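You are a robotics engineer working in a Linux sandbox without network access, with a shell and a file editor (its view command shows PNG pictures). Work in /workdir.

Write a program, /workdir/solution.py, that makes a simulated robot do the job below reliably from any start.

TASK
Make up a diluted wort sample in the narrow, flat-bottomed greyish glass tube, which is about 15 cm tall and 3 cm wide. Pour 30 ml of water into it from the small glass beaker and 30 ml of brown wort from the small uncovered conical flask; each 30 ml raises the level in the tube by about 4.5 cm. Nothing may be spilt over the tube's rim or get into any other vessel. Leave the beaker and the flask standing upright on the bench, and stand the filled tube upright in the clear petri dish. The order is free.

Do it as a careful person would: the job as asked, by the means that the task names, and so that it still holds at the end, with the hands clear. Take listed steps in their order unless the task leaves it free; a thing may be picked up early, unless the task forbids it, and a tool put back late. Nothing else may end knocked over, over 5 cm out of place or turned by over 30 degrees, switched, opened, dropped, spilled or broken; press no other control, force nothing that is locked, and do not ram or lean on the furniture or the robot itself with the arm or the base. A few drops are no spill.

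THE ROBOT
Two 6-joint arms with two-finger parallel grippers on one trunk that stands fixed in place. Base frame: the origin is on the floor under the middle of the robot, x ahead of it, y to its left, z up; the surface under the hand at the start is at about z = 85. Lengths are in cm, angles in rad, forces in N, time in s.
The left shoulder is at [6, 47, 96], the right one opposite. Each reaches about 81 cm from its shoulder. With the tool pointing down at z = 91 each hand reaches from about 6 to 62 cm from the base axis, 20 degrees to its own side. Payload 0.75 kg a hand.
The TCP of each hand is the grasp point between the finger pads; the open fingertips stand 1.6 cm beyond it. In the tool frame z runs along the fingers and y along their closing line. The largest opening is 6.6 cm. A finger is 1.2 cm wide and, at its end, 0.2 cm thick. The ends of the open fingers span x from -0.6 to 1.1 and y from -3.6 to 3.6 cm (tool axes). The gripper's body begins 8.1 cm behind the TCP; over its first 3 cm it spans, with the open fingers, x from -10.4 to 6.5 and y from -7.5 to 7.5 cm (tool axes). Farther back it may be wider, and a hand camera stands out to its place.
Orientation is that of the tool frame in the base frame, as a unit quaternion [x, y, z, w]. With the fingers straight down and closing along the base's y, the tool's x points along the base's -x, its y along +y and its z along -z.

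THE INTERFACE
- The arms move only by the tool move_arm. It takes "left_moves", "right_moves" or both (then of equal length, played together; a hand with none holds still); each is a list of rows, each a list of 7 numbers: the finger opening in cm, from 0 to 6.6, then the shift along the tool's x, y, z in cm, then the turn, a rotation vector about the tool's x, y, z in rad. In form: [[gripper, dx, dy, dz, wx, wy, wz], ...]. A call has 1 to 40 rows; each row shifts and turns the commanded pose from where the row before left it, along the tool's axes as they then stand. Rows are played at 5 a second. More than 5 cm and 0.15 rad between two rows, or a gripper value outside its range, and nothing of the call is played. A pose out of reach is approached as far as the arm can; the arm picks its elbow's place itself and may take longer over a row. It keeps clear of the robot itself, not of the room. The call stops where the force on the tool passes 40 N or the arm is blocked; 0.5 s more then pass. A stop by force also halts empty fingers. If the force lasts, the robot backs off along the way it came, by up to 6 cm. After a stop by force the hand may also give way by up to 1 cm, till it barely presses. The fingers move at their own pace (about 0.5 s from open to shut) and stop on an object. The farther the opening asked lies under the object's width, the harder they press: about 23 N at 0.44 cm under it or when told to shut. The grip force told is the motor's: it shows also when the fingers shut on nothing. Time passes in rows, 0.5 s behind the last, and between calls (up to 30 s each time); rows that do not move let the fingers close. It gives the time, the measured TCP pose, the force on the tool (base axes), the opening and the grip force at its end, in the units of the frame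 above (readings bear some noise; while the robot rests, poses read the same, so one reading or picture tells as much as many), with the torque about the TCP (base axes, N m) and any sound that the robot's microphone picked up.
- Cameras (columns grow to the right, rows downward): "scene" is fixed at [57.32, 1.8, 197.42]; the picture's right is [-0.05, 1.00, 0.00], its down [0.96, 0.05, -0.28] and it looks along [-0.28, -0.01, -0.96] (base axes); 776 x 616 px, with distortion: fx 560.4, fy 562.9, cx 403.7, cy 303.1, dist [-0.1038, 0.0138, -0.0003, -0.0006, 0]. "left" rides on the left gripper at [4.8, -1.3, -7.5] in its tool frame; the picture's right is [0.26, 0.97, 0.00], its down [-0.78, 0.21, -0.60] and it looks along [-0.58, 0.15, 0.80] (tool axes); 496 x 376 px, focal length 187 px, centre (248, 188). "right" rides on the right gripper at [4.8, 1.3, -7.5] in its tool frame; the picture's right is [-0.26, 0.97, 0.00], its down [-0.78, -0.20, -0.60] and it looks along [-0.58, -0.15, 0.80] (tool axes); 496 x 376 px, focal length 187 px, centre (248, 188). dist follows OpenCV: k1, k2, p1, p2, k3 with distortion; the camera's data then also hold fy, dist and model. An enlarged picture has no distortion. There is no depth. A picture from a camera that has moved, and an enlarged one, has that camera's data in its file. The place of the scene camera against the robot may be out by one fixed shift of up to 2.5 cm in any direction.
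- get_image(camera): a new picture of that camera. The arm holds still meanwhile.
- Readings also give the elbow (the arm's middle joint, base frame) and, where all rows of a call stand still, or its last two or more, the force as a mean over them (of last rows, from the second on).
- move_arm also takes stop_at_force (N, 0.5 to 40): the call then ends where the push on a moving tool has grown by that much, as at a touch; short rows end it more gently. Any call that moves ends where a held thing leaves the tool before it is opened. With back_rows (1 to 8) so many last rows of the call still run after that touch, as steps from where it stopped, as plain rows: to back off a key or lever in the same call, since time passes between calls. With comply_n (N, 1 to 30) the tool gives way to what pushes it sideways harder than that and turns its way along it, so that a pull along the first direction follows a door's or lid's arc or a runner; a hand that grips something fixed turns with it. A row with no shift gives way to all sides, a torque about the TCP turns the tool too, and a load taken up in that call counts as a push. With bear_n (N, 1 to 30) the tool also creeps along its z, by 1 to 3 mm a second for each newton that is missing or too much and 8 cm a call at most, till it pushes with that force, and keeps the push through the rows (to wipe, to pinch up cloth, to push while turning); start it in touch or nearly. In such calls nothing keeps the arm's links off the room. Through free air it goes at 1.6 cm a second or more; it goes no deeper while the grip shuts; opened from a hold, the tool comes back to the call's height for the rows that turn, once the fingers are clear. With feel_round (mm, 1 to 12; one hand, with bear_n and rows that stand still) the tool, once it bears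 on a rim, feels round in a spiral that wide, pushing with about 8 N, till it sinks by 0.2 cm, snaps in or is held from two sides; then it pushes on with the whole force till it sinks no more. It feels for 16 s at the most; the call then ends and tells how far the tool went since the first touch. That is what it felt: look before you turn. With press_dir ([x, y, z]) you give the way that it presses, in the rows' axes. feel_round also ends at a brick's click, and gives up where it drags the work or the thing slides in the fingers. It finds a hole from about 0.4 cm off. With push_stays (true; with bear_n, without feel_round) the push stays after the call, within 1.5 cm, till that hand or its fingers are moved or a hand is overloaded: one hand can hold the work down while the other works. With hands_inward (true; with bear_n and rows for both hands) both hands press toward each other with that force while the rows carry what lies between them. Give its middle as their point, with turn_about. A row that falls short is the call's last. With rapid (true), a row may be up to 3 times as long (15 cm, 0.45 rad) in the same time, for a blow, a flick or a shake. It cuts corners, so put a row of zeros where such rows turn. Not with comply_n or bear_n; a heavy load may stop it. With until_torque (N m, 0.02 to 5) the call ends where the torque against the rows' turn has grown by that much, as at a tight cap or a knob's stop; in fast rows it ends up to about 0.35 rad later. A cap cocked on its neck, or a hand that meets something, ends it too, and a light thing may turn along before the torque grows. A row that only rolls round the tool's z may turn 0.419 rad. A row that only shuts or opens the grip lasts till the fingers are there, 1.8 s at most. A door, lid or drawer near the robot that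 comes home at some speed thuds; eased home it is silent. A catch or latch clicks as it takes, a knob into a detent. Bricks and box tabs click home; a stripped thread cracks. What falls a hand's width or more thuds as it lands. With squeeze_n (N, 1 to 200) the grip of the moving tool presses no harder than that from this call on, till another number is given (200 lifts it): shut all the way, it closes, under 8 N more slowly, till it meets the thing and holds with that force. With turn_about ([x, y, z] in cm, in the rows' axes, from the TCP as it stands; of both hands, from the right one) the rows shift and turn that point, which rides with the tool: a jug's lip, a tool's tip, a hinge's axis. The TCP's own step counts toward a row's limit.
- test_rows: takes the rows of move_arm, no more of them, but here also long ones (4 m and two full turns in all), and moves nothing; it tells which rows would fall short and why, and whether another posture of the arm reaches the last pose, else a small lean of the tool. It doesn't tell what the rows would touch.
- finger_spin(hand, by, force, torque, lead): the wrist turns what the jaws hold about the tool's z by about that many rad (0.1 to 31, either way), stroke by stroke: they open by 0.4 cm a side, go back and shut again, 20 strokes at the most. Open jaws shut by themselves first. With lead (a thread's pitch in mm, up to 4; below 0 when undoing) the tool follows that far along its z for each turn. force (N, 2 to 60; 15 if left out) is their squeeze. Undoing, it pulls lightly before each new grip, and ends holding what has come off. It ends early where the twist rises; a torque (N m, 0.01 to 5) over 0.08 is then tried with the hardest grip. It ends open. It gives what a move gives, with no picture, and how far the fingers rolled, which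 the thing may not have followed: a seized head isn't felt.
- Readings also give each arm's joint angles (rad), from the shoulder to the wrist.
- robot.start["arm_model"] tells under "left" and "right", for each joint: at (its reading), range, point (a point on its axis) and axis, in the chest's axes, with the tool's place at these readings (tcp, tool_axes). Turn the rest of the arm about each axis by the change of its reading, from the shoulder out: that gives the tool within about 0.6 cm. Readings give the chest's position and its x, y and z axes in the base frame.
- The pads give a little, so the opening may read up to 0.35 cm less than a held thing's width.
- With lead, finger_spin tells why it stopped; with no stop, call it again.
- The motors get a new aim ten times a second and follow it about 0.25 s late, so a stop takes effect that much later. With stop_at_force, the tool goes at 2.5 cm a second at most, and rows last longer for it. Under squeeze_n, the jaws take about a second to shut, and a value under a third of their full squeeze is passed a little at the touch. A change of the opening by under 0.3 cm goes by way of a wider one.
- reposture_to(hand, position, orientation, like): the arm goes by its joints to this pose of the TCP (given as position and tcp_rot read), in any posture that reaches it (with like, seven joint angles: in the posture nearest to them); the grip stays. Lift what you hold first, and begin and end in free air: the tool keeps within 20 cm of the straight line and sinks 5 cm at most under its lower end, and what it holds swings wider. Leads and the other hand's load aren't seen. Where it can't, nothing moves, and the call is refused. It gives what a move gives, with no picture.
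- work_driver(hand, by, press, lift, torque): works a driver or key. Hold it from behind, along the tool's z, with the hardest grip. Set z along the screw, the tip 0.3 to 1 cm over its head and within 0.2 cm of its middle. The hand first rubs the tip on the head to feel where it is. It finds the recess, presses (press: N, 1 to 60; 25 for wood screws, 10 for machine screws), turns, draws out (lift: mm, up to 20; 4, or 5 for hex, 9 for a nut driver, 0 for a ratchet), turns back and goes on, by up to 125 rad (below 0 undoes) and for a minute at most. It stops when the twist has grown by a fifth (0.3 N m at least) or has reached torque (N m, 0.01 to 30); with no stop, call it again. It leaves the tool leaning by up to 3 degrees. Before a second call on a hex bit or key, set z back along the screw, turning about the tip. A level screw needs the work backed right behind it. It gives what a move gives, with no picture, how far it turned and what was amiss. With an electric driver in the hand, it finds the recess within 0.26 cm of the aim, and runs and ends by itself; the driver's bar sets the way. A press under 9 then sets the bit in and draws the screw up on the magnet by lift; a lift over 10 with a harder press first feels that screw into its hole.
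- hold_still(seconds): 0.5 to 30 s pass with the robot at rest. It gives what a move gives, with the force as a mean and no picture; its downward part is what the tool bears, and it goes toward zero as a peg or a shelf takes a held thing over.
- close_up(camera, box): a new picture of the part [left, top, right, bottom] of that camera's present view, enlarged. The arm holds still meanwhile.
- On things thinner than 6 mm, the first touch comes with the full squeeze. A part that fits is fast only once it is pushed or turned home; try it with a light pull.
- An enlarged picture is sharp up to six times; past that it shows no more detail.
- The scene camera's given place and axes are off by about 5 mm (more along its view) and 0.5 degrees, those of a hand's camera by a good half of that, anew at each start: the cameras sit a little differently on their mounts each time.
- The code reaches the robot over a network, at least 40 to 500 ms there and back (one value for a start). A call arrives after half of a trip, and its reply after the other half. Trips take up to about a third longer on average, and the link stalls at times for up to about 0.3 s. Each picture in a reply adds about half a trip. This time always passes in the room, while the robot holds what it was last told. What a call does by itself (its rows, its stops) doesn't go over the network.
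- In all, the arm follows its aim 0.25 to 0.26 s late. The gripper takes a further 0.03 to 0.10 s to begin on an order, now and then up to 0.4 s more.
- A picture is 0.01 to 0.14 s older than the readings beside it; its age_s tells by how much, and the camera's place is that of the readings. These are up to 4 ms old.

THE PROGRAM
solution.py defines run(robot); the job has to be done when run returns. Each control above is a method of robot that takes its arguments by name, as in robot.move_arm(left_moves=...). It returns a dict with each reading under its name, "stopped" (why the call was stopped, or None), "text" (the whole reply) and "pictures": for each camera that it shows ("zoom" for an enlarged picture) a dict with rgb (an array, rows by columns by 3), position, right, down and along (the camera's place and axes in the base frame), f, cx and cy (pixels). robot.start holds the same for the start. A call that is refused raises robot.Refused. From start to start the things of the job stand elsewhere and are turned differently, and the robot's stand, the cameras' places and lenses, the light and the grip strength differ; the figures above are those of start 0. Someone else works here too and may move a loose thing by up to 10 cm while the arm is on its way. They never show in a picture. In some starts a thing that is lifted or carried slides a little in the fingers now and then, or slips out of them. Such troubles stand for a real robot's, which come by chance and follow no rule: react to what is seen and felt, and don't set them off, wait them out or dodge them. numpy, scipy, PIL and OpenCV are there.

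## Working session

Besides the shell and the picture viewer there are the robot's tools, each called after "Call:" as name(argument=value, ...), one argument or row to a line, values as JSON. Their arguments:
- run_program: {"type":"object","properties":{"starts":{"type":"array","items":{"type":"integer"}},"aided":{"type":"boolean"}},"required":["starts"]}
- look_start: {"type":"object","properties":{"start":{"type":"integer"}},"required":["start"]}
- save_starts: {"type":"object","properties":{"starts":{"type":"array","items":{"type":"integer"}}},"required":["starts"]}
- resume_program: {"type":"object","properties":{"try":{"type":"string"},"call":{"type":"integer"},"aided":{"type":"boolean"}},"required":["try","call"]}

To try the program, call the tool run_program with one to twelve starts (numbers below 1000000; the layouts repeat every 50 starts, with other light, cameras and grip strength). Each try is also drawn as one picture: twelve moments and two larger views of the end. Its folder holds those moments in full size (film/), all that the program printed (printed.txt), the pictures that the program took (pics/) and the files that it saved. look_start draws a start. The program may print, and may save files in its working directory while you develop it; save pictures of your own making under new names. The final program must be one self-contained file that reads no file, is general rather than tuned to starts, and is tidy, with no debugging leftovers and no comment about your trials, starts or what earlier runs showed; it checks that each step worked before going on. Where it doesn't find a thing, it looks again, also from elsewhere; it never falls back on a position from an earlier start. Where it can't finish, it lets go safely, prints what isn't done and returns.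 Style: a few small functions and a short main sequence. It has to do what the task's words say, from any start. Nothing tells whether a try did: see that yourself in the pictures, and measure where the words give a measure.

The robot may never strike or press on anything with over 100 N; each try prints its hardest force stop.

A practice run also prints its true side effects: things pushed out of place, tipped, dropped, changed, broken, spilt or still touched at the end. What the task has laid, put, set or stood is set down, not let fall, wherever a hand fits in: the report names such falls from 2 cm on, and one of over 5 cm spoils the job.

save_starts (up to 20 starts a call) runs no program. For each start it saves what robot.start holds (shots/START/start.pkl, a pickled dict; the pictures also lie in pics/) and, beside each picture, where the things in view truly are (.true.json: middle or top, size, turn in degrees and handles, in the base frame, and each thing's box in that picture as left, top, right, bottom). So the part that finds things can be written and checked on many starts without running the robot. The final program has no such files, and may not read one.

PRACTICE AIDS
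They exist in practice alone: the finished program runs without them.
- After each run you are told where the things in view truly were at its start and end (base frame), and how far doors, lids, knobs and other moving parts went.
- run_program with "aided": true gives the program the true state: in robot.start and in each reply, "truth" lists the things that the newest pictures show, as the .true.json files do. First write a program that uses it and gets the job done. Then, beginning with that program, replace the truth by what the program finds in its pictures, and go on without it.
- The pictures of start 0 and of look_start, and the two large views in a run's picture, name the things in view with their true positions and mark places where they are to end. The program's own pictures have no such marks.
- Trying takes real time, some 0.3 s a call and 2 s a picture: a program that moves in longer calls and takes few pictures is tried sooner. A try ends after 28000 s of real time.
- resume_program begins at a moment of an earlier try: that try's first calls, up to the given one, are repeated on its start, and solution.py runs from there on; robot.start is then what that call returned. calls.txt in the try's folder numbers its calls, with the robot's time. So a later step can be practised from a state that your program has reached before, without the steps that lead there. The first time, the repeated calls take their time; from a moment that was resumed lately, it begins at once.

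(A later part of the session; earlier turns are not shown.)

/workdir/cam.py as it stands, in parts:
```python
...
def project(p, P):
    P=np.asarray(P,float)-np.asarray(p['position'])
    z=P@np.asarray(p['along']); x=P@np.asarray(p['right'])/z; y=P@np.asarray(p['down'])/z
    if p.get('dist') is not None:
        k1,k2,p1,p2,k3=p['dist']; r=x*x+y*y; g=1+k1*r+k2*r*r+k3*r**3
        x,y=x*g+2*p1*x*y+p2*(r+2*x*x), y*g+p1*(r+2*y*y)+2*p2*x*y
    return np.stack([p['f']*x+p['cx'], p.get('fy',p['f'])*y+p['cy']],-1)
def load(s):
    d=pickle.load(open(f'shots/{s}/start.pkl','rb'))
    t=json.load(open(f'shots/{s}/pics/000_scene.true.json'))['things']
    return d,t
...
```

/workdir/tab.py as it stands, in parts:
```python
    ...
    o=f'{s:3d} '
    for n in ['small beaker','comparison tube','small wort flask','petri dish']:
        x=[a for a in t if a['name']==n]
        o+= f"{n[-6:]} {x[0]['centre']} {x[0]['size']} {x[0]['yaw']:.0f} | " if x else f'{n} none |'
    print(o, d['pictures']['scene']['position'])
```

View /workdir/runs/003_start0/film.png

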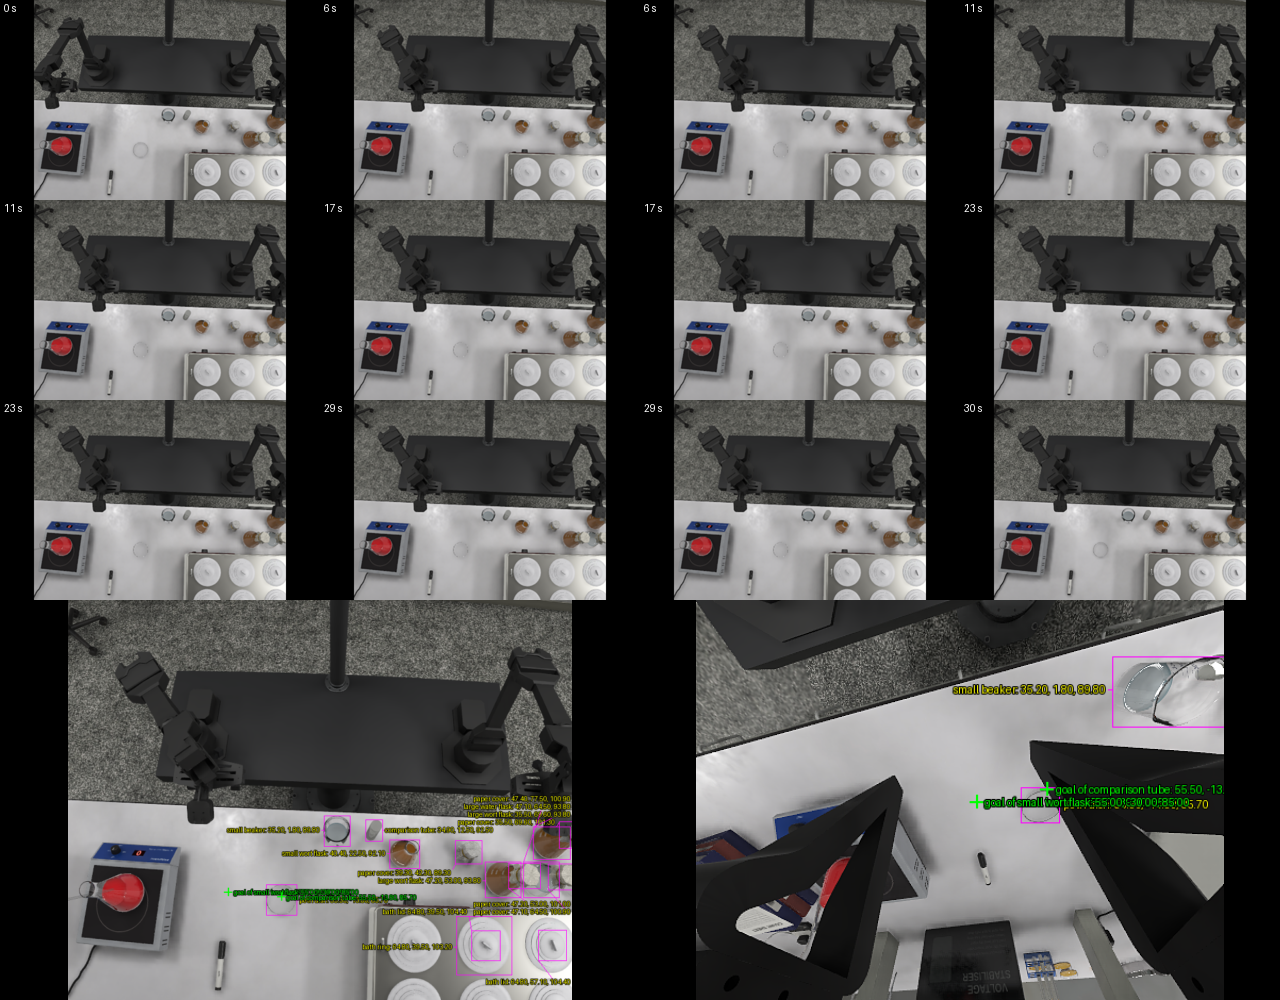

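```bash
cd /workdir; cat > mont.py <<'E'
import sys,cv2,numpy as np
# usage: mont.py out cols width files...
out,cols,w=sys.argv[1],int(sys.argv[2]),int(sys.argv[3])
ims=[]
for f in sys.argv[4:]:
    im=cv2.imread(f); im=cv2.resize(im,(w,int(im.shape[0]*w/im.shape[1])),interpolation=cv2.INTER_AREA if w<im.shape[1] else cv2.INTER_CUBIC)
    cv2.putText(im,'/'.join(f.replace('runs/','').replace('pics/','').split('/')[-2:]),(3,14),0,0.5,(0,255,255),1); ims.append(im)
h=max(i.shape[0] for i in ims)
ims=[np.pad(i,((0,h-i.shape[0]),(0,0),(0,0))) for i in ims]
while len(ims)%cols: ims.append(ims[0]*0)
cv2.imwrite(out,np.vstack([np.hstack(ims[i:i+cols]) for i in range(0,len(ims),cols)]))
E
python3 mont.py m.png 2 776 runs/003_start0/pics/00[1-4]_zoom.png
```

```text
(no output)
```

View /workdir/m.png

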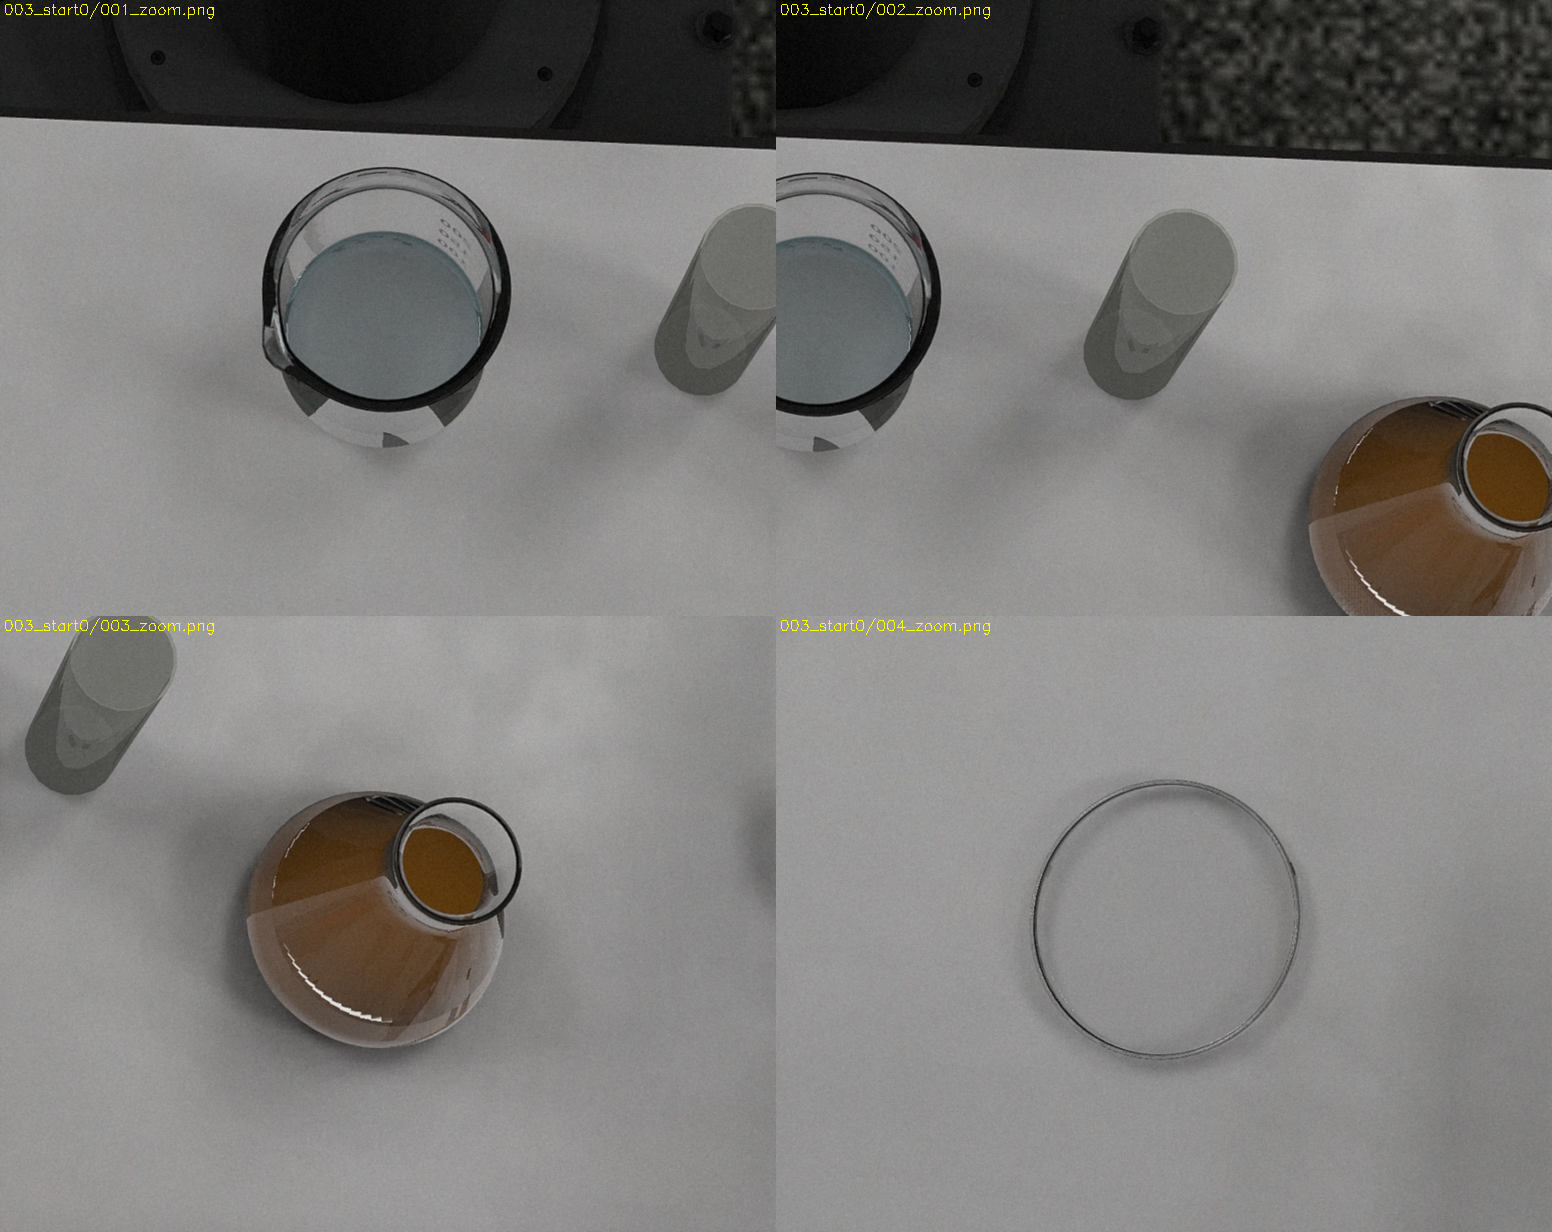

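```bash
cd /workdir; cat > lib.py <<'E'
import numpy as np, cv2, pickle
from scipy.spatial.transform import Rotation as Rot
np.set_printoptions(precision=2,suppress=True,linewidth=170)
UP=np.array([0,0,1.])
SIDE={'left':1,'right':-1}
UPPER,FORE,HAND,CRANK=30.59,30.0,19.97,0.1962
LIMITS=np.array([[-3.05,3.05],[-1.815,1.22],[0.035,3.1],[-3.05,3.05],[-1.83,2.2],[-3.05,3.05]])
def rot(axis,a):
    return Rot.from_rotvec(np.asarray(axis,float)*a).as_matrix()
def rz(a): return rot(UP,a)
def ry(a): return rot([0,1,0],a)
def pose(p=(0,0,0),R=np.eye(3)):
    T=np.eye(4);T[:3,:3]=R;T[:3,3]=p;return T
inv=np.linalg.inv
def aim(yaw,pitch): return rz(yaw)@ry(np.pi/2+pitch)
def shoulder(side): return np.array([6,47.*SIDE[side],96])
def fk(side,q):
    A=rz(q[0]); F=A@ry(q[1]+q[2]); R=F@rz(q[3])@ry(q[4])@rz(q[5])
    return pose(shoulder(side)+UPPER*(A@ry(q[1]+CRANK))[:,2]+FORE*F[:,2]+HAND*R[:,2],R)
def wrap(a): return (a+np.pi)%(2*np.pi)-np.pi
def ik(side,T,near=np.zeros(6)):
    w=T[:3,3]-HAND*T[:3,2]-shoulder(side); d=np.linalg.norm(w)
    if d>UPPER+FORE-0.01: return None
    q0=np.arctan2(w[1],w[0])
    q1=np.arccos(w[2]/d)-np.arccos((UPPER**2+d*d-FORE**2)/(2*UPPER*d))-CRANK
    q2=np.arccos((d*d-UPPER**2-FORE**2)/(2*UPPER*FORE))+CRANK
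    W=(rz(q0)@ry(q1+q2)).T@T[:3,:3]
    a=np.array([np.arctan2(W[1,2],W[0,2]),np.arccos(np.clip(W[2,2],-1,1)),np.arctan2(W[2,1],-W[2,0])])
    c=[near[3:]+wrap(x-near[3:]) for x in (a,a*[1,-1,1]+[np.pi,0,np.pi])]
    return np.r_[q0,q1,q2,min(c,key=lambda x:np.abs(x-near[3:]).sum())]
def between(A,B,s):
    v=Rot.from_matrix(A[:3,:3].T@B[:3,:3]).as_rotvec()
    return pose(A[:3,3]+s*(B[:3,3]-A[:3,3]),A[:3,:3]@rot(v,s))
def gap(A,B):
    D=inv(A)@B
    return np.linalg.norm(D[:3,3]),Rot.from_matrix(D[:3,:3]).magnitude()
def project(p, P):
    P=np.asarray(P,float)-np.asarray(p['position'])
    z=P@np.asarray(p['along']); x=P@np.asarray(p['right'])/z; y=P@np.asarray(p['down'])/z
    if p.get('dist') is not None:
        k1,k2,p1,p2,k3=p['dist']; r=x*x+y*y; g=1+k1*r+k2*r*r+k3*r**3
        x,y=x*g+2*p1*x*y+p2*(r+2*x*x), y*g+p1*(r+2*y*y)+2*p2*x*y
    return np.stack([p['f']*x+p['cx'], p.get('fy',p['f'])*y+p['cy']],-1)
class Rig:
    def __init__(s,robot):
        s.robot=robot; s.last=robot.start; s.truth=robot.start.get('truth'); s.n=0
        s.arms={k:Arm(s,k) for k in SIDE}
        s.cam={}
        for c in ('scene','left','right'):
            p=robot.start['pictures'].get(c) or robot.get_image(camera=c)['pictures'][c]
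            s.cam[c]=p
            if c in SIDE: s.arms[c].mount=inv(s.arms[c].T)@pose(p['position'],np.c_[p['right'],p['down'],p['along']])
    def true(s,name):
        return [t for t in s.truth if name in t['name']][0]
    def view(s,c):
        p=dict(s.cam[c])
        if c in SIDE:
            C=s.arms[c].T@s.arms[c].mount; p.update(position=C[:3,3],right=C[:3,0],down=C[:3,1],along=C[:3,2])
        return p
    def shot(s,c,at=None,half=6,tag=''):
        if at is None:
            r=s.robot.get_image(camera=c); p=r['pictures'][c]
        else:
            v=s.view(c); h,w=v['rgb'].shape[:2]
            u=project(v,at); k=min(max(v['f']*half/((np.asarray(at)-v['position'])@v['along']),h/12),h/2); hs=np.array([k*w/h,k])
            u=np.clip(u,hs,[w,h]-hs)
            r=s.robot.close_up(camera=c,box=[float(x) for x in np.r_[u-hs,u+hs]]); p=r['pictures']['zoom']
        s.truth=r.get('truth') or s.truth
        s.n+=1
        pickle.dump(dict(pic=p,truth=s.truth,cam=c,T={k:a.T for k,a in s.arms.items()},q={k:a.q for k,a in s.arms.items()}),open(f's{s.n:03d}_{c}_{tag}.pkl','wb'))
        cv2.imwrite(f's{s.n:03d}_{c}_{tag}.jpg',p['rgb'][...,::-1],[1,95])
        return p
class Arm:
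    def __init__(s,rig,side):
        s.rig=rig;s.side=side; s.cmd=s.T; s.grip=6.6 if s.width>6 else 0
    def get(s,k): return s.rig.last[f'{s.side}_{k}']
    @property
    def T(s): return pose(s.get('position'),Rot.from_quat(s.get('tcp_rot')).as_matrix())
    @property
    def q(s):
        k=-SIDE[s.side]; return np.delete(s.get('joint angles'),2)*[k,1,1,k,1,k]
    @property
    def width(s): return s.get('grip_width')
    def play(s,poses,**kw):
        rows=[]
        for T in poses:
            D=inv(s.cmd)@T; s.cmd=T
            rows.append([float(x) for x in (s.grip,*D[:3,3],*Rot.from_matrix(D[:3,:3]).as_rotvec())])
        for i in range(0,len(rows),40):
            r=s.rig.last=s.rig.robot.move_arm(**{s.side+'_moves':rows[i:i+40]},**kw)
            s.rig.truth=r.get('truth') or s.rig.truth
            ex=[l for l in r['text'].split('\n') if not l.startswith(('left_','right_','chest','clock')) and 'joints allow' not in l]
            if ex: print('  TEXT',ex)
            if r['stopped']:
                print('  STOPPED',r['stopped']); s.cmd=s.T; return False
        return True
    def line(s,T,v=15,w=0.45,**kw):
        d,a=gap(s.cmd,T); n=int(np.ceil(5*max(d/v,a/w,0.2)))
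        t=np.arange(1,n+1)/n
        return s.play([between(s.cmd,T,x) for x in t*t*(3-2*t)],**kw)
    def swing(s,T,near=np.zeros(6),**kw):
        q0=ik(s.side,s.cmd,s.q); q1=ik(s.side,T,near)
        if abs(q0[4])<0.1: q0=s.q
        n=3
        while True:
            t=np.arange(0,n+1)/n; P=[fk(s.side,q0+(q1-q0)*x) for x in t*t*(3-2*t)]; P[0]=s.cmd
            g=np.array([gap(a,b) for a,b in zip(P,P[1:])]).max(0)
            if g[0]<4.8 and g[1]<0.145: break
            n+=1
        return s.play(P[1:],**kw)
    def jaws(s,g,n=4,**kw):
        s.grip=g; return s.play([s.cmd]*n,**kw)
    def report(s,tag=''):
        D=s.T[:3,3]-s.cmd[:3,3]; e=Rot.from_matrix(s.T[:3,:3]@s.cmd[:3,:3].T).as_rotvec()
        print(f"[{s.rig.last['clock']}] {tag} {s.side} p",s.T[:3,3],'lag',D,np.degrees(e),'q',s.q,'w',s.width,s.get('gripper_force'),'F',s.get('contact_force'))
E
cat > solution.py <<'E'
import sys; sys.path.insert(0,'/workdir')
from lib import *
import time
def run(robot):
    g=Rig(robot); L,R=g.arms['left'],g.arms['right']
    for a in (L,R): print(a.q, ik(a.side,a.T), gap(fk(a.side,a.q),a.T)); print(a.mount)
    b,t,f=[np.array(g.true(n)['centre']) for n in ('beaker','tube','small wort')]
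    def to(a,c,back,z,pitch):
        d=c-shoulder(a.side); yaw=np.arctan2(d[1],d[0]); Rm=aim(yaw,np.radians(pitch))
        t0=time.time(); a.swing(pose(np.r_[c[:2],z]-back*Rm[:,2],Rm)); a.report(time.time()-t0)
    to(R,b,15,96,45); g.shot('right'); g.shot('right',b,7)
    to(R,b,10,93,10); g.shot('right'); g.shot('right',b,7); g.shot('right',t,9); g.shot('scene',R.T[:3,3]-8*R.T[:3,2],14)
    to(L,f,12,103,45); g.shot('left'); 
    to(L,f,10,97,30); g.shot('left'); g.shot('left',f,9); g.shot('scene',L.T[:3,3]-8*L.T[:3,2],14)
    g.shot('right',L.T[:3,3]-8*L.T[:3,2],14); g.shot('right',f,9)
    to(L,f,7,94,10); g.shot('left'); g.shot('left',f,9)
    g.shot('scene')
E
```

```text
(no output)
```

Call:
run_program(
  starts=[0],
  aided=true,
)

```text
start 0: the program ran to its end; ended at 14 s after 20 calls; force stops 0; side effects: none; picture: runs/004_start0/film.png
truly, at the start (base frame, cm): small beaker middle [35.2, 1.8, 89.8], turned 123.0 degrees; comparison tube middle [34.9, 12.5, 92.5], turned -115.0 degrees; culture bench top [55.0, -30.0, 85.0], turned -180.0 degrees; small wort flask middle [40.4, 22.5, 92.1], turned 70.0 degrees; petri dish middle [55.5, -13.8, 85.7], turned -137.0 degrees; paper cover middle [47.2, 53.0, 101.0], turned -177.0 degrees; paper cover middle [35.5, 69.6, 101.3], turned -177.0 degrees; paper cover middle [39.3, 42.3, 89.3], turned 180.0 degrees; paper cover middle [47.1, 64.5, 100.9], turned -155.0 degrees; thin glass rod middle [56.9, -55.8, 109.2], turned 180.0 degrees; large wort flask middle [47.2, 53.0, 93.8], turned -177.0 degrees; indicator flask middle [56.4, -56.0, 104.5], turned 180.0 degrees; hot plate dial middle [44.4, -63.5, 93.1], turned to 0.0 degrees (shut 0.0, open 270.0); large wort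 flask middle [35.5, 69.6, 93.8], turned -177.0 degrees; large water flask middle [47.1, 64.5, 93.8], turned -155.0 degrees; bath lid middle [64.8, 39.5, 104.4], turned -126.0 degrees
truly, at the end (base frame, cm): small beaker middle [35.2, 1.8, 89.8], turned 123.0 degrees; comparison tube middle [34.9, 12.5, 92.5], turned -115.0 degrees; culture bench top [55.0, -30.0, 85.0], turned -180.0 degrees; small wort flask middle [40.4, 22.5, 92.1], turned 70.0 degrees; petri dish middle [55.5, -13.8, 85.7], turned -137.0 degrees; paper cover middle [39.3, 42.3, 89.3], turned 180.0 degrees; bath temperature dial middle [54.7, 22.4, 94.9], turned to 0.0 degrees (shut 0.0, open 300.0); bath power button middle [55.4, 16.7, 95.2], slid to -0.0 (shut 0.0, open 0.2); second bench drawer middle [40.8, 33.5, 71.6], slid to 3.0 (shut 0.0, open 36.0); large wort flask middle [47.2, 53.0, 93.8], turned -177.0 degrees; paper cover middle [47.2, 53.0, 101.0], turned -177.0 degrees; bath ring middle [64.8, 21.9, 103.2], turned -180.0 degrees; bath lid middle [64.8, 21.9, 104.4], turned -132.0 degrees; bath ring middle [64.8, 39.5, 103.2], turned -180.0 degrees; bath lid middle [64.8, 39.5, 104.4], turned -126.0 degrees; water bath middle [71.7, 39.5, 97.2], turned -180.0 degrees
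truly, parts that move: hot plate dial turns from 0 (shut) to 270 (open) degrees: 0 at the start, 0 to 0 on the way, 0 at the end; bath power button slides from 0 (shut) to 2 (open) mm: -0 at the start, -0 to -0 on the way, -0 at the end; bath temperature dial turns from 0 (shut) to 300 (open) degrees: 0 at the start, 0 to 0 on the way, 0 at the end; second bench drawer slides from 0 (shut) to 360 (open) mm: 30 at the start, 30 to 30 on the way, 30 at the end
[-0.   -0.34  1.58 -0.    1.9  -0.  ] [ 0.   -0.33  1.58 -0.    1.9  -0.  ] (np.float64(0.03290750960010212), 0.0017265366293231761)
[[ 0.26 -0.77 -0.58  4.94]
 [ 0.97  0.2   0.15 -1.17]
 [ 0.   -0.6   0.8  -7.5 ]
 [ 0.    0.    0.    1.  ]]
[ 0.   -0.34  1.58 -0.    1.9   0.  ] [-0.   -0.34  1.59 -0.    1.9   0.  ] (np.float64(0.033058928872702766), 0.001957191680889501)
[[-0.26 -0.78 -0.58  4.92]
 [ 0.97 -0.21 -0.15  1.29]
 [-0.   -0.6   0.8  -7.46]
 [ 0.    0.    0.    1.  ]]
[3.6] 4.016922950744629 right p [ 29.78  -7.42 106.79] lag [ 0.03 -0.12  0.18] [-0.57 -0.56 -0.2 ] q [ 1.03 -0.11  1.87 -0.02  0.61  0.02] w 6.59 0.1 F [0.5, -1.1, 6.8]
[6.0] 2.071765899658203 right p [30.22 -6.56 95.02] lag [0.08 0.09 0.28] [-0.38 -0.52 -0.02] q [ 1.03  0.2   2.39 -0.   -0.85 -0.01] w 6.59 0.1 F [1.3, 3.8, 7.2]
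[9.5] 2.5715296268463135 left p [ 33.75  27.39 111.07] lag [ 0.26 -0.03 -0.42] [0.91 0.62 0.35] q [-0.62 -0.53  2.08  0.02  0.82 -0.01] w 6.59 0.1 F [9.5, -3.8, 6.9]
[10.9] 1.3322312831878662 left p [ 33.48  27.4  101.67] lag [ 0.13 -0.12 -0.33] [ 1.21  0.56 -0.28] q [-0.62 -0.55  2.56  0.06  0.11 -0.04] w 6.59 0.0 F [9.7, -6.8, 1.1]
[13.3] 1.2977123260498047 left p [34.9  26.3  95.58] lag [ 0.12 -0.2   0.36] [ 0.2  -0.26 -0.2 ] q [-0.62 -0.08  2.8  -0.   -0.97  0.01] w 6.59 0.1 F [1.6, -1.9, 7.8]
```

```bash
cd /workdir; python3 mont.py m.png 3 620 runs/004_start0/s0{01,02,03,04,05,06,08,09,10,11,12,14}*.jpg
```

```text
(no output)
```

View /workdir/m.png

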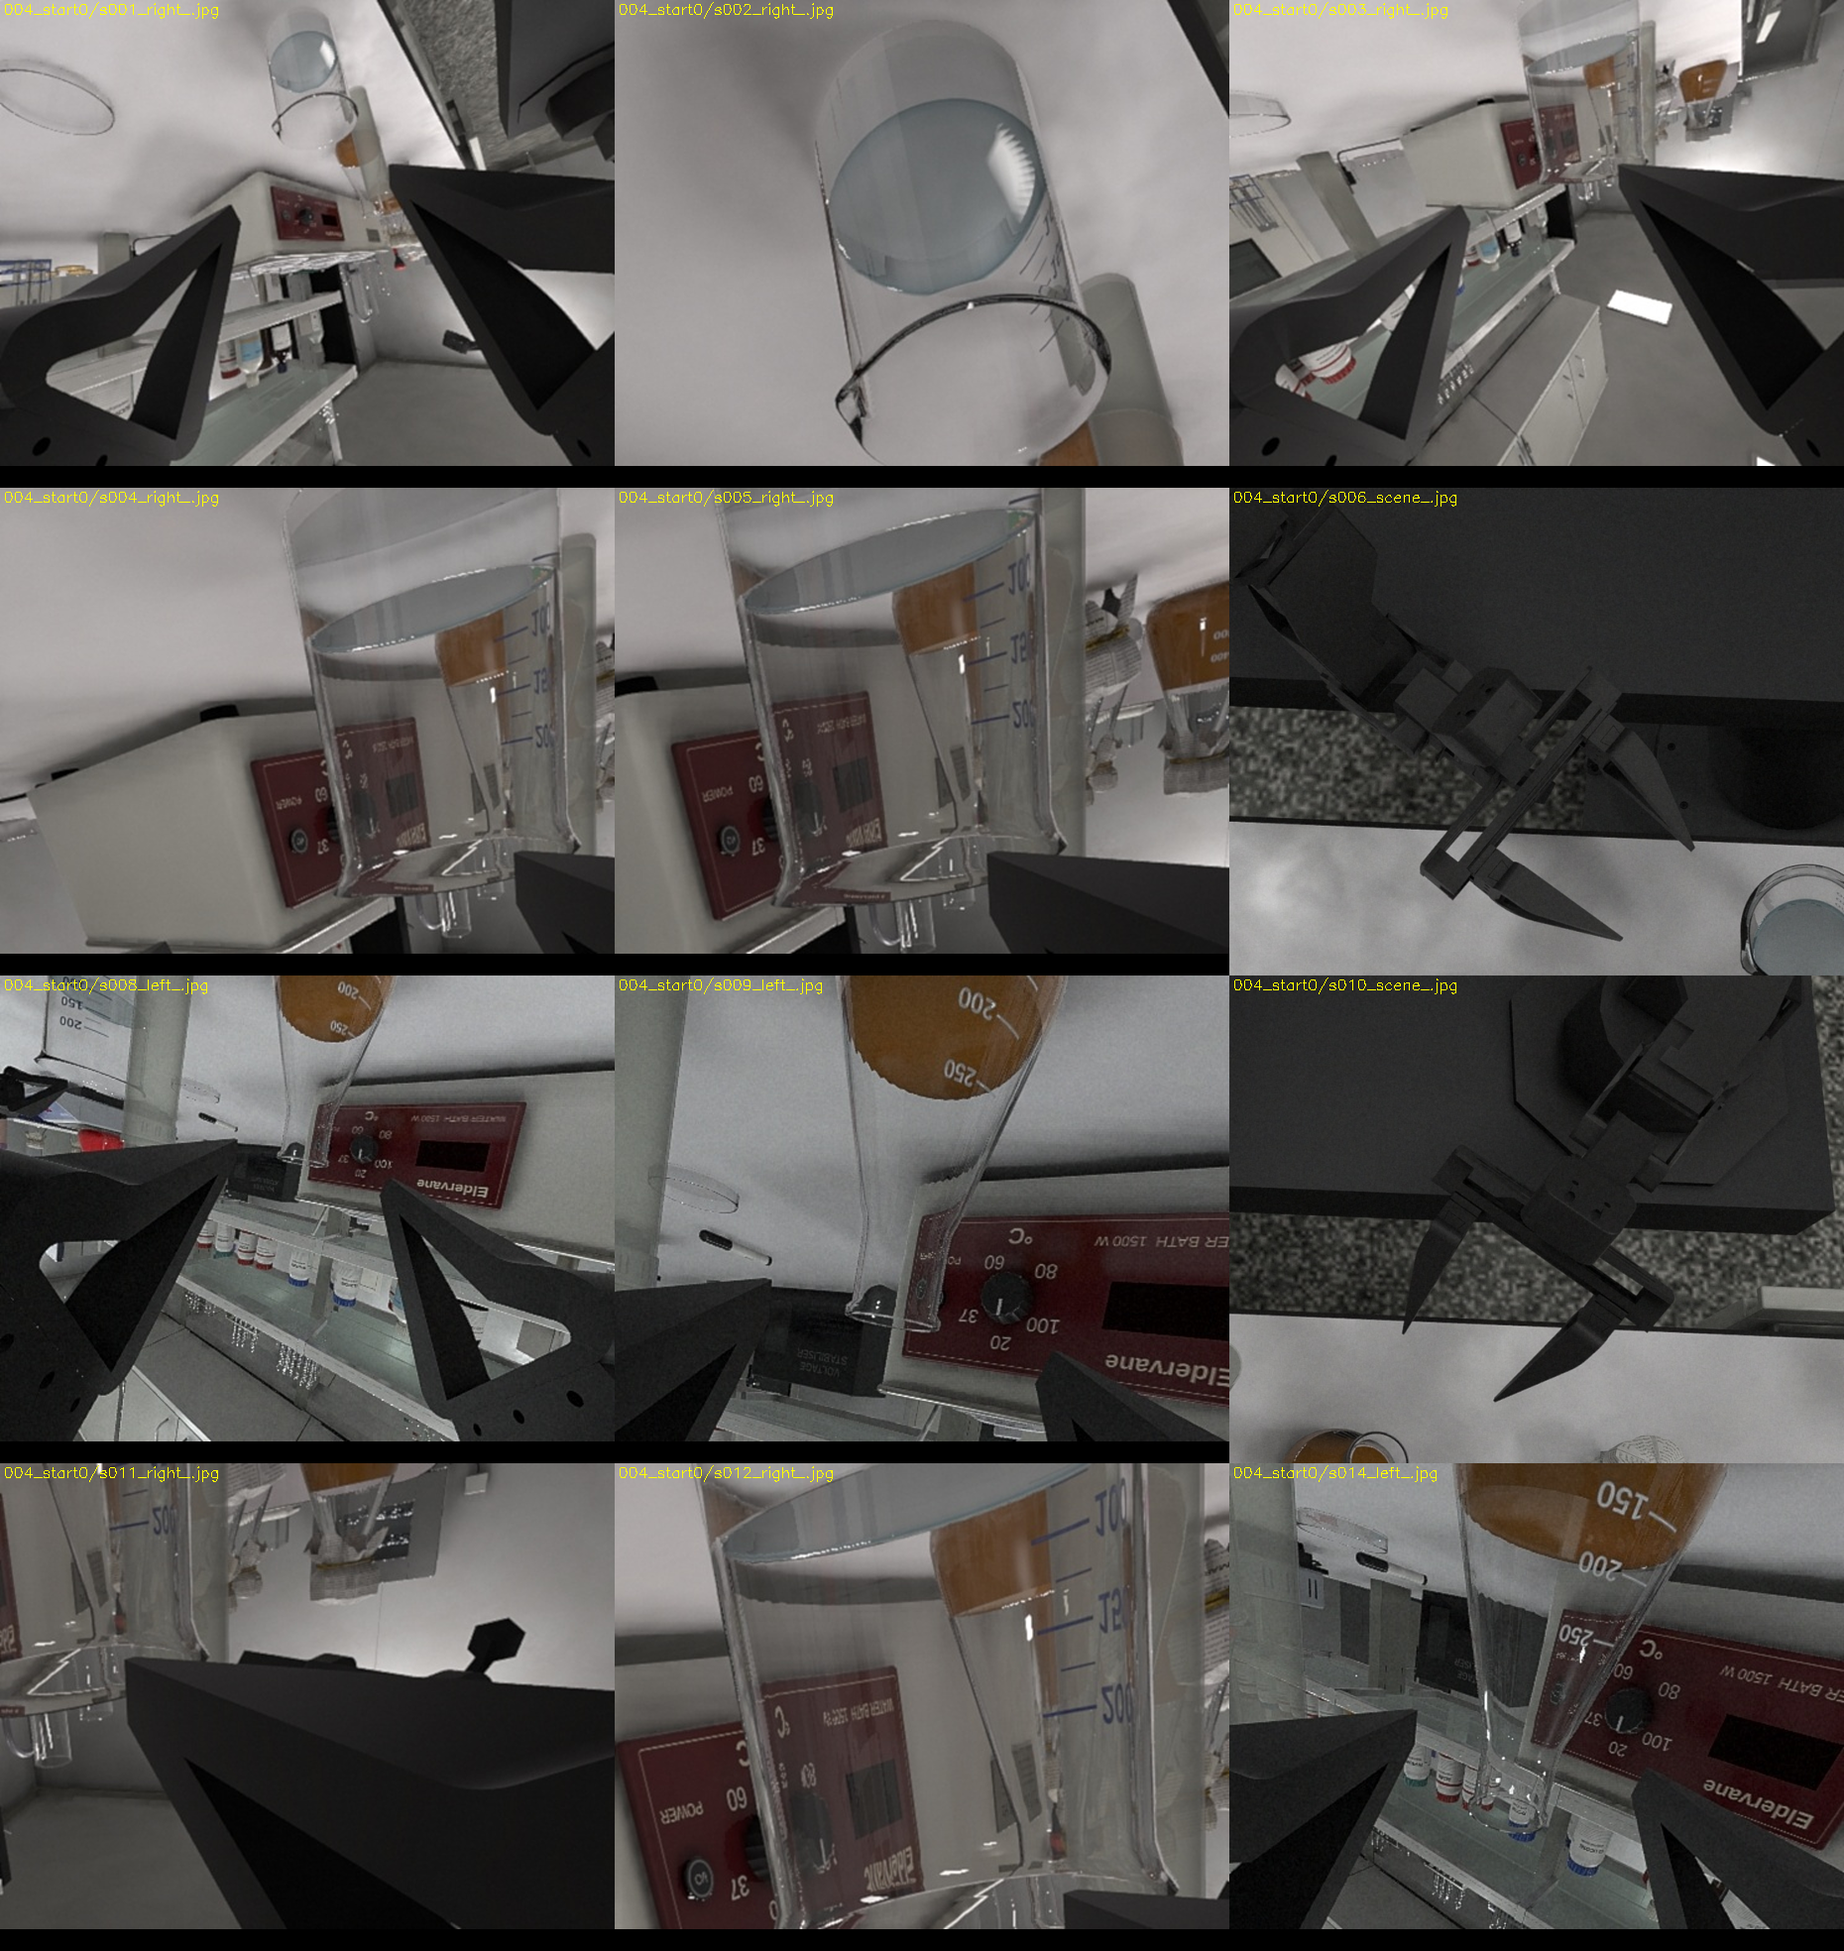

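```bash
cd /workdir; cat > ov.py <<'E'
from lib import *
import sys
RINGS={'small beaker':[(3.4,0),(3.4,2.6),(3.4,9),(3.75,9.6)],'comparison tube':[(1.6,0),(1.6,15)],'small wort flask':[(4.25,1.2),(3.1,5.5),(1.7,11),(1.9,14.2)],'petri dish':[(4.4,0),(4.4,1.4)]}
def overlay(d,k=2):
    p=d['pic']; im=cv2.resize(p['rgb'][...,::-1],None,fx=k,fy=k,interpolation=cv2.INTER_CUBIC)
    a=np.linspace(0,6.283,40)
    for t in d['truth']:
        for r,h in RINGS.get(t['name'],[]):
            P=np.c_[t['centre'][0]+r*np.cos(a),t['centre'][1]+r*np.sin(a),0*a+t['foot_top_z'][0]+h]
            if ((P-p['position'])@p['along']).min()<0.5: continue
            for u in project(p,P)*k: cv2.circle(im,(int(u[0]),int(u[1])),1,(0,255,0),-1)
    return im
if __name__=='__main__':
    ims=[cv2.resize(overlay(pickle.load(open(f,'rb'))),(992,752)) for f in sys.argv[1:]]
    while len(ims)%2: ims.append(ims[0]*0)
    cv2.imwrite('m.png',np.vstack([np.hstack(ims[i:i+2]) for i in range(0,len(ims),2)]))
E
python3 ov.py runs/004_start0/s0{01,07,09,14}*.pkl
```

```text
(no output)
```

View /workdir/m.png

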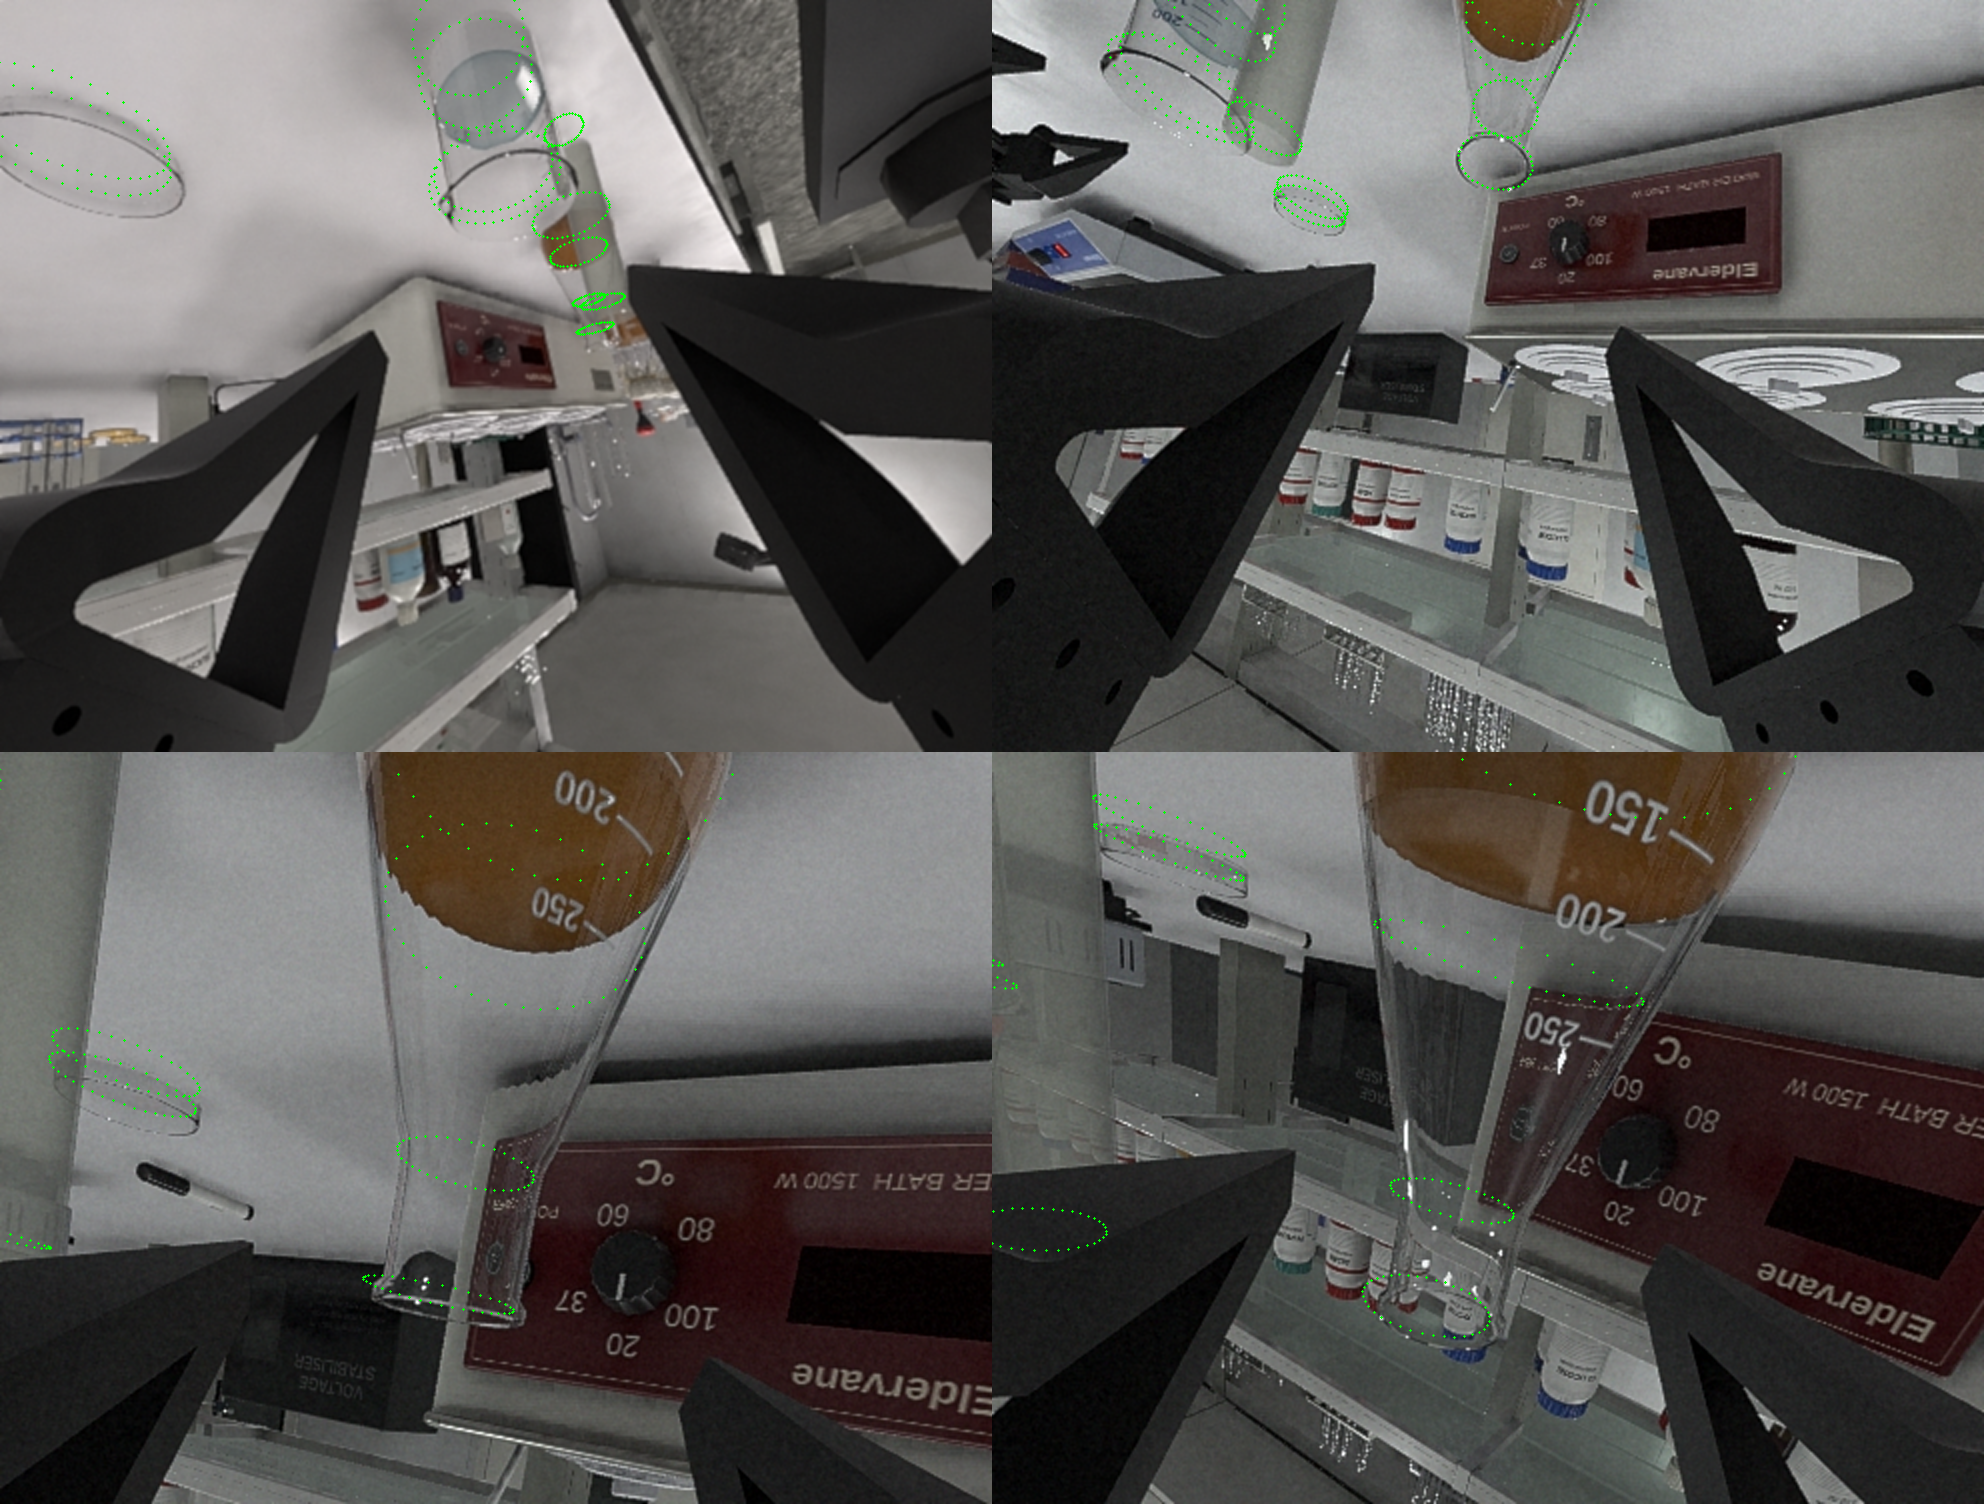

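```bash
cd /workdir; cat > solution.py <<'E'
import sys; sys.path.insert(0,'/workdir')
from lib import *
def bearing(a,c):
    d=np.asarray(c)[:2]-shoulder(a.side)[:2]; return np.arctan2(d[1],d[0])
def up(T,h): return pose((0,0,h))@T
def run(robot):
    g=Rig(robot); L,R=g.arms['left'],g.arms['right']
    tr=lambda n: print('   true',{k:v for k,v in g.true(n).items() if k!='size'})
    b,t,f=[np.array(g.true(n)['centre']) for n in ('beaker','tube','small wort')]
    S=np.array([43,-9,100.])
    G=pose([t[0],t[1],97.5],aim(bearing(L,t),0.6))
    L.swing(G@pose((0,0,-10))); g.shot('left',tag='pretube'); L.line(G); L.report('at tube'); g.shot('left',tag='attube'); L.jaws(0); L.report('shut'); tr('tube')
    L.line(up(G,12)); g.shot('left',tag='tubeup'); tr('tube')
    P=pose([S[0],S[1],97.5],aim(bearing(L,S),0.6))
    L.line(up(P,12)); L.line(up(P,1.5)); L.report('above'); tr('tube')
    for h in (1,.6,.3,0,-.3,-.6):
        L.line(up(P,h)); L.report(h); tr('tube')
    L.jaws(6.6); tr('tube'); L.line(P@pose((0,0,-10))); tr('tube')
    G=pose([f[0],f[1],97.3],aim(bearing(L,f),0.45))
    L.line(up(L.cmd,8),v=20)
    L.swing(up(G@pose((0,0,-8)),8)); L.line(G@pose((0,0,-6))); L.line(G); g.shot('left',tag='atflask'); L.jaws(0); L.report('shut'); tr('small wort')
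    L.line(up(G,12)); g.shot('left',tag='flaskup'); tr('small wort')
    S[:2]=g.true('tube')['centre'][:2] if any('tube' in x['name'] for x in g.truth) else S[:2]
    # observer
    Rm=aim(np.radians(80),np.radians(72)); C=S+[-20*np.cos(1.3),-20*np.sin(1.3),10]
    R.swing(pose(C-Rm@R.mount[:3,3],Rm)); R.report('obs'); g.shot('right',tag='obs')
    S[:2]=g.true('tube')['centre'][:2]
    hold=inv(pose([f[0],f[1],85],rz(bearing(L,f)-np.pi/2)))@G
    def at(tilt,h,back=0.5):
        Y=rz(bearing(L,S)-np.pi/2)
        return pose(S+h*UP-back*Y[:,0],Y@ry(np.radians(tilt)))@pose((-1.9,0,-14.2))@hold
    L.line(at(0,11,5),v=10); tr('small wort')
    L.line(at(50,5,3),w=0.25); tr('small wort')
    for tilt in (55,60,64):
        L.line(at(tilt,2.5),v=3,w=0.1); L.report(tilt); tr('small wort')
        g.shot('scene',S,9,tilt); g.shot('right',S,9,tilt)
    g.shot('left');g.shot('right')
    pickle.dump((L.cmd,R.cmd,S,hold),open('/workdir/st1.pkl','wb'))
E
```

```text
(no output)
```

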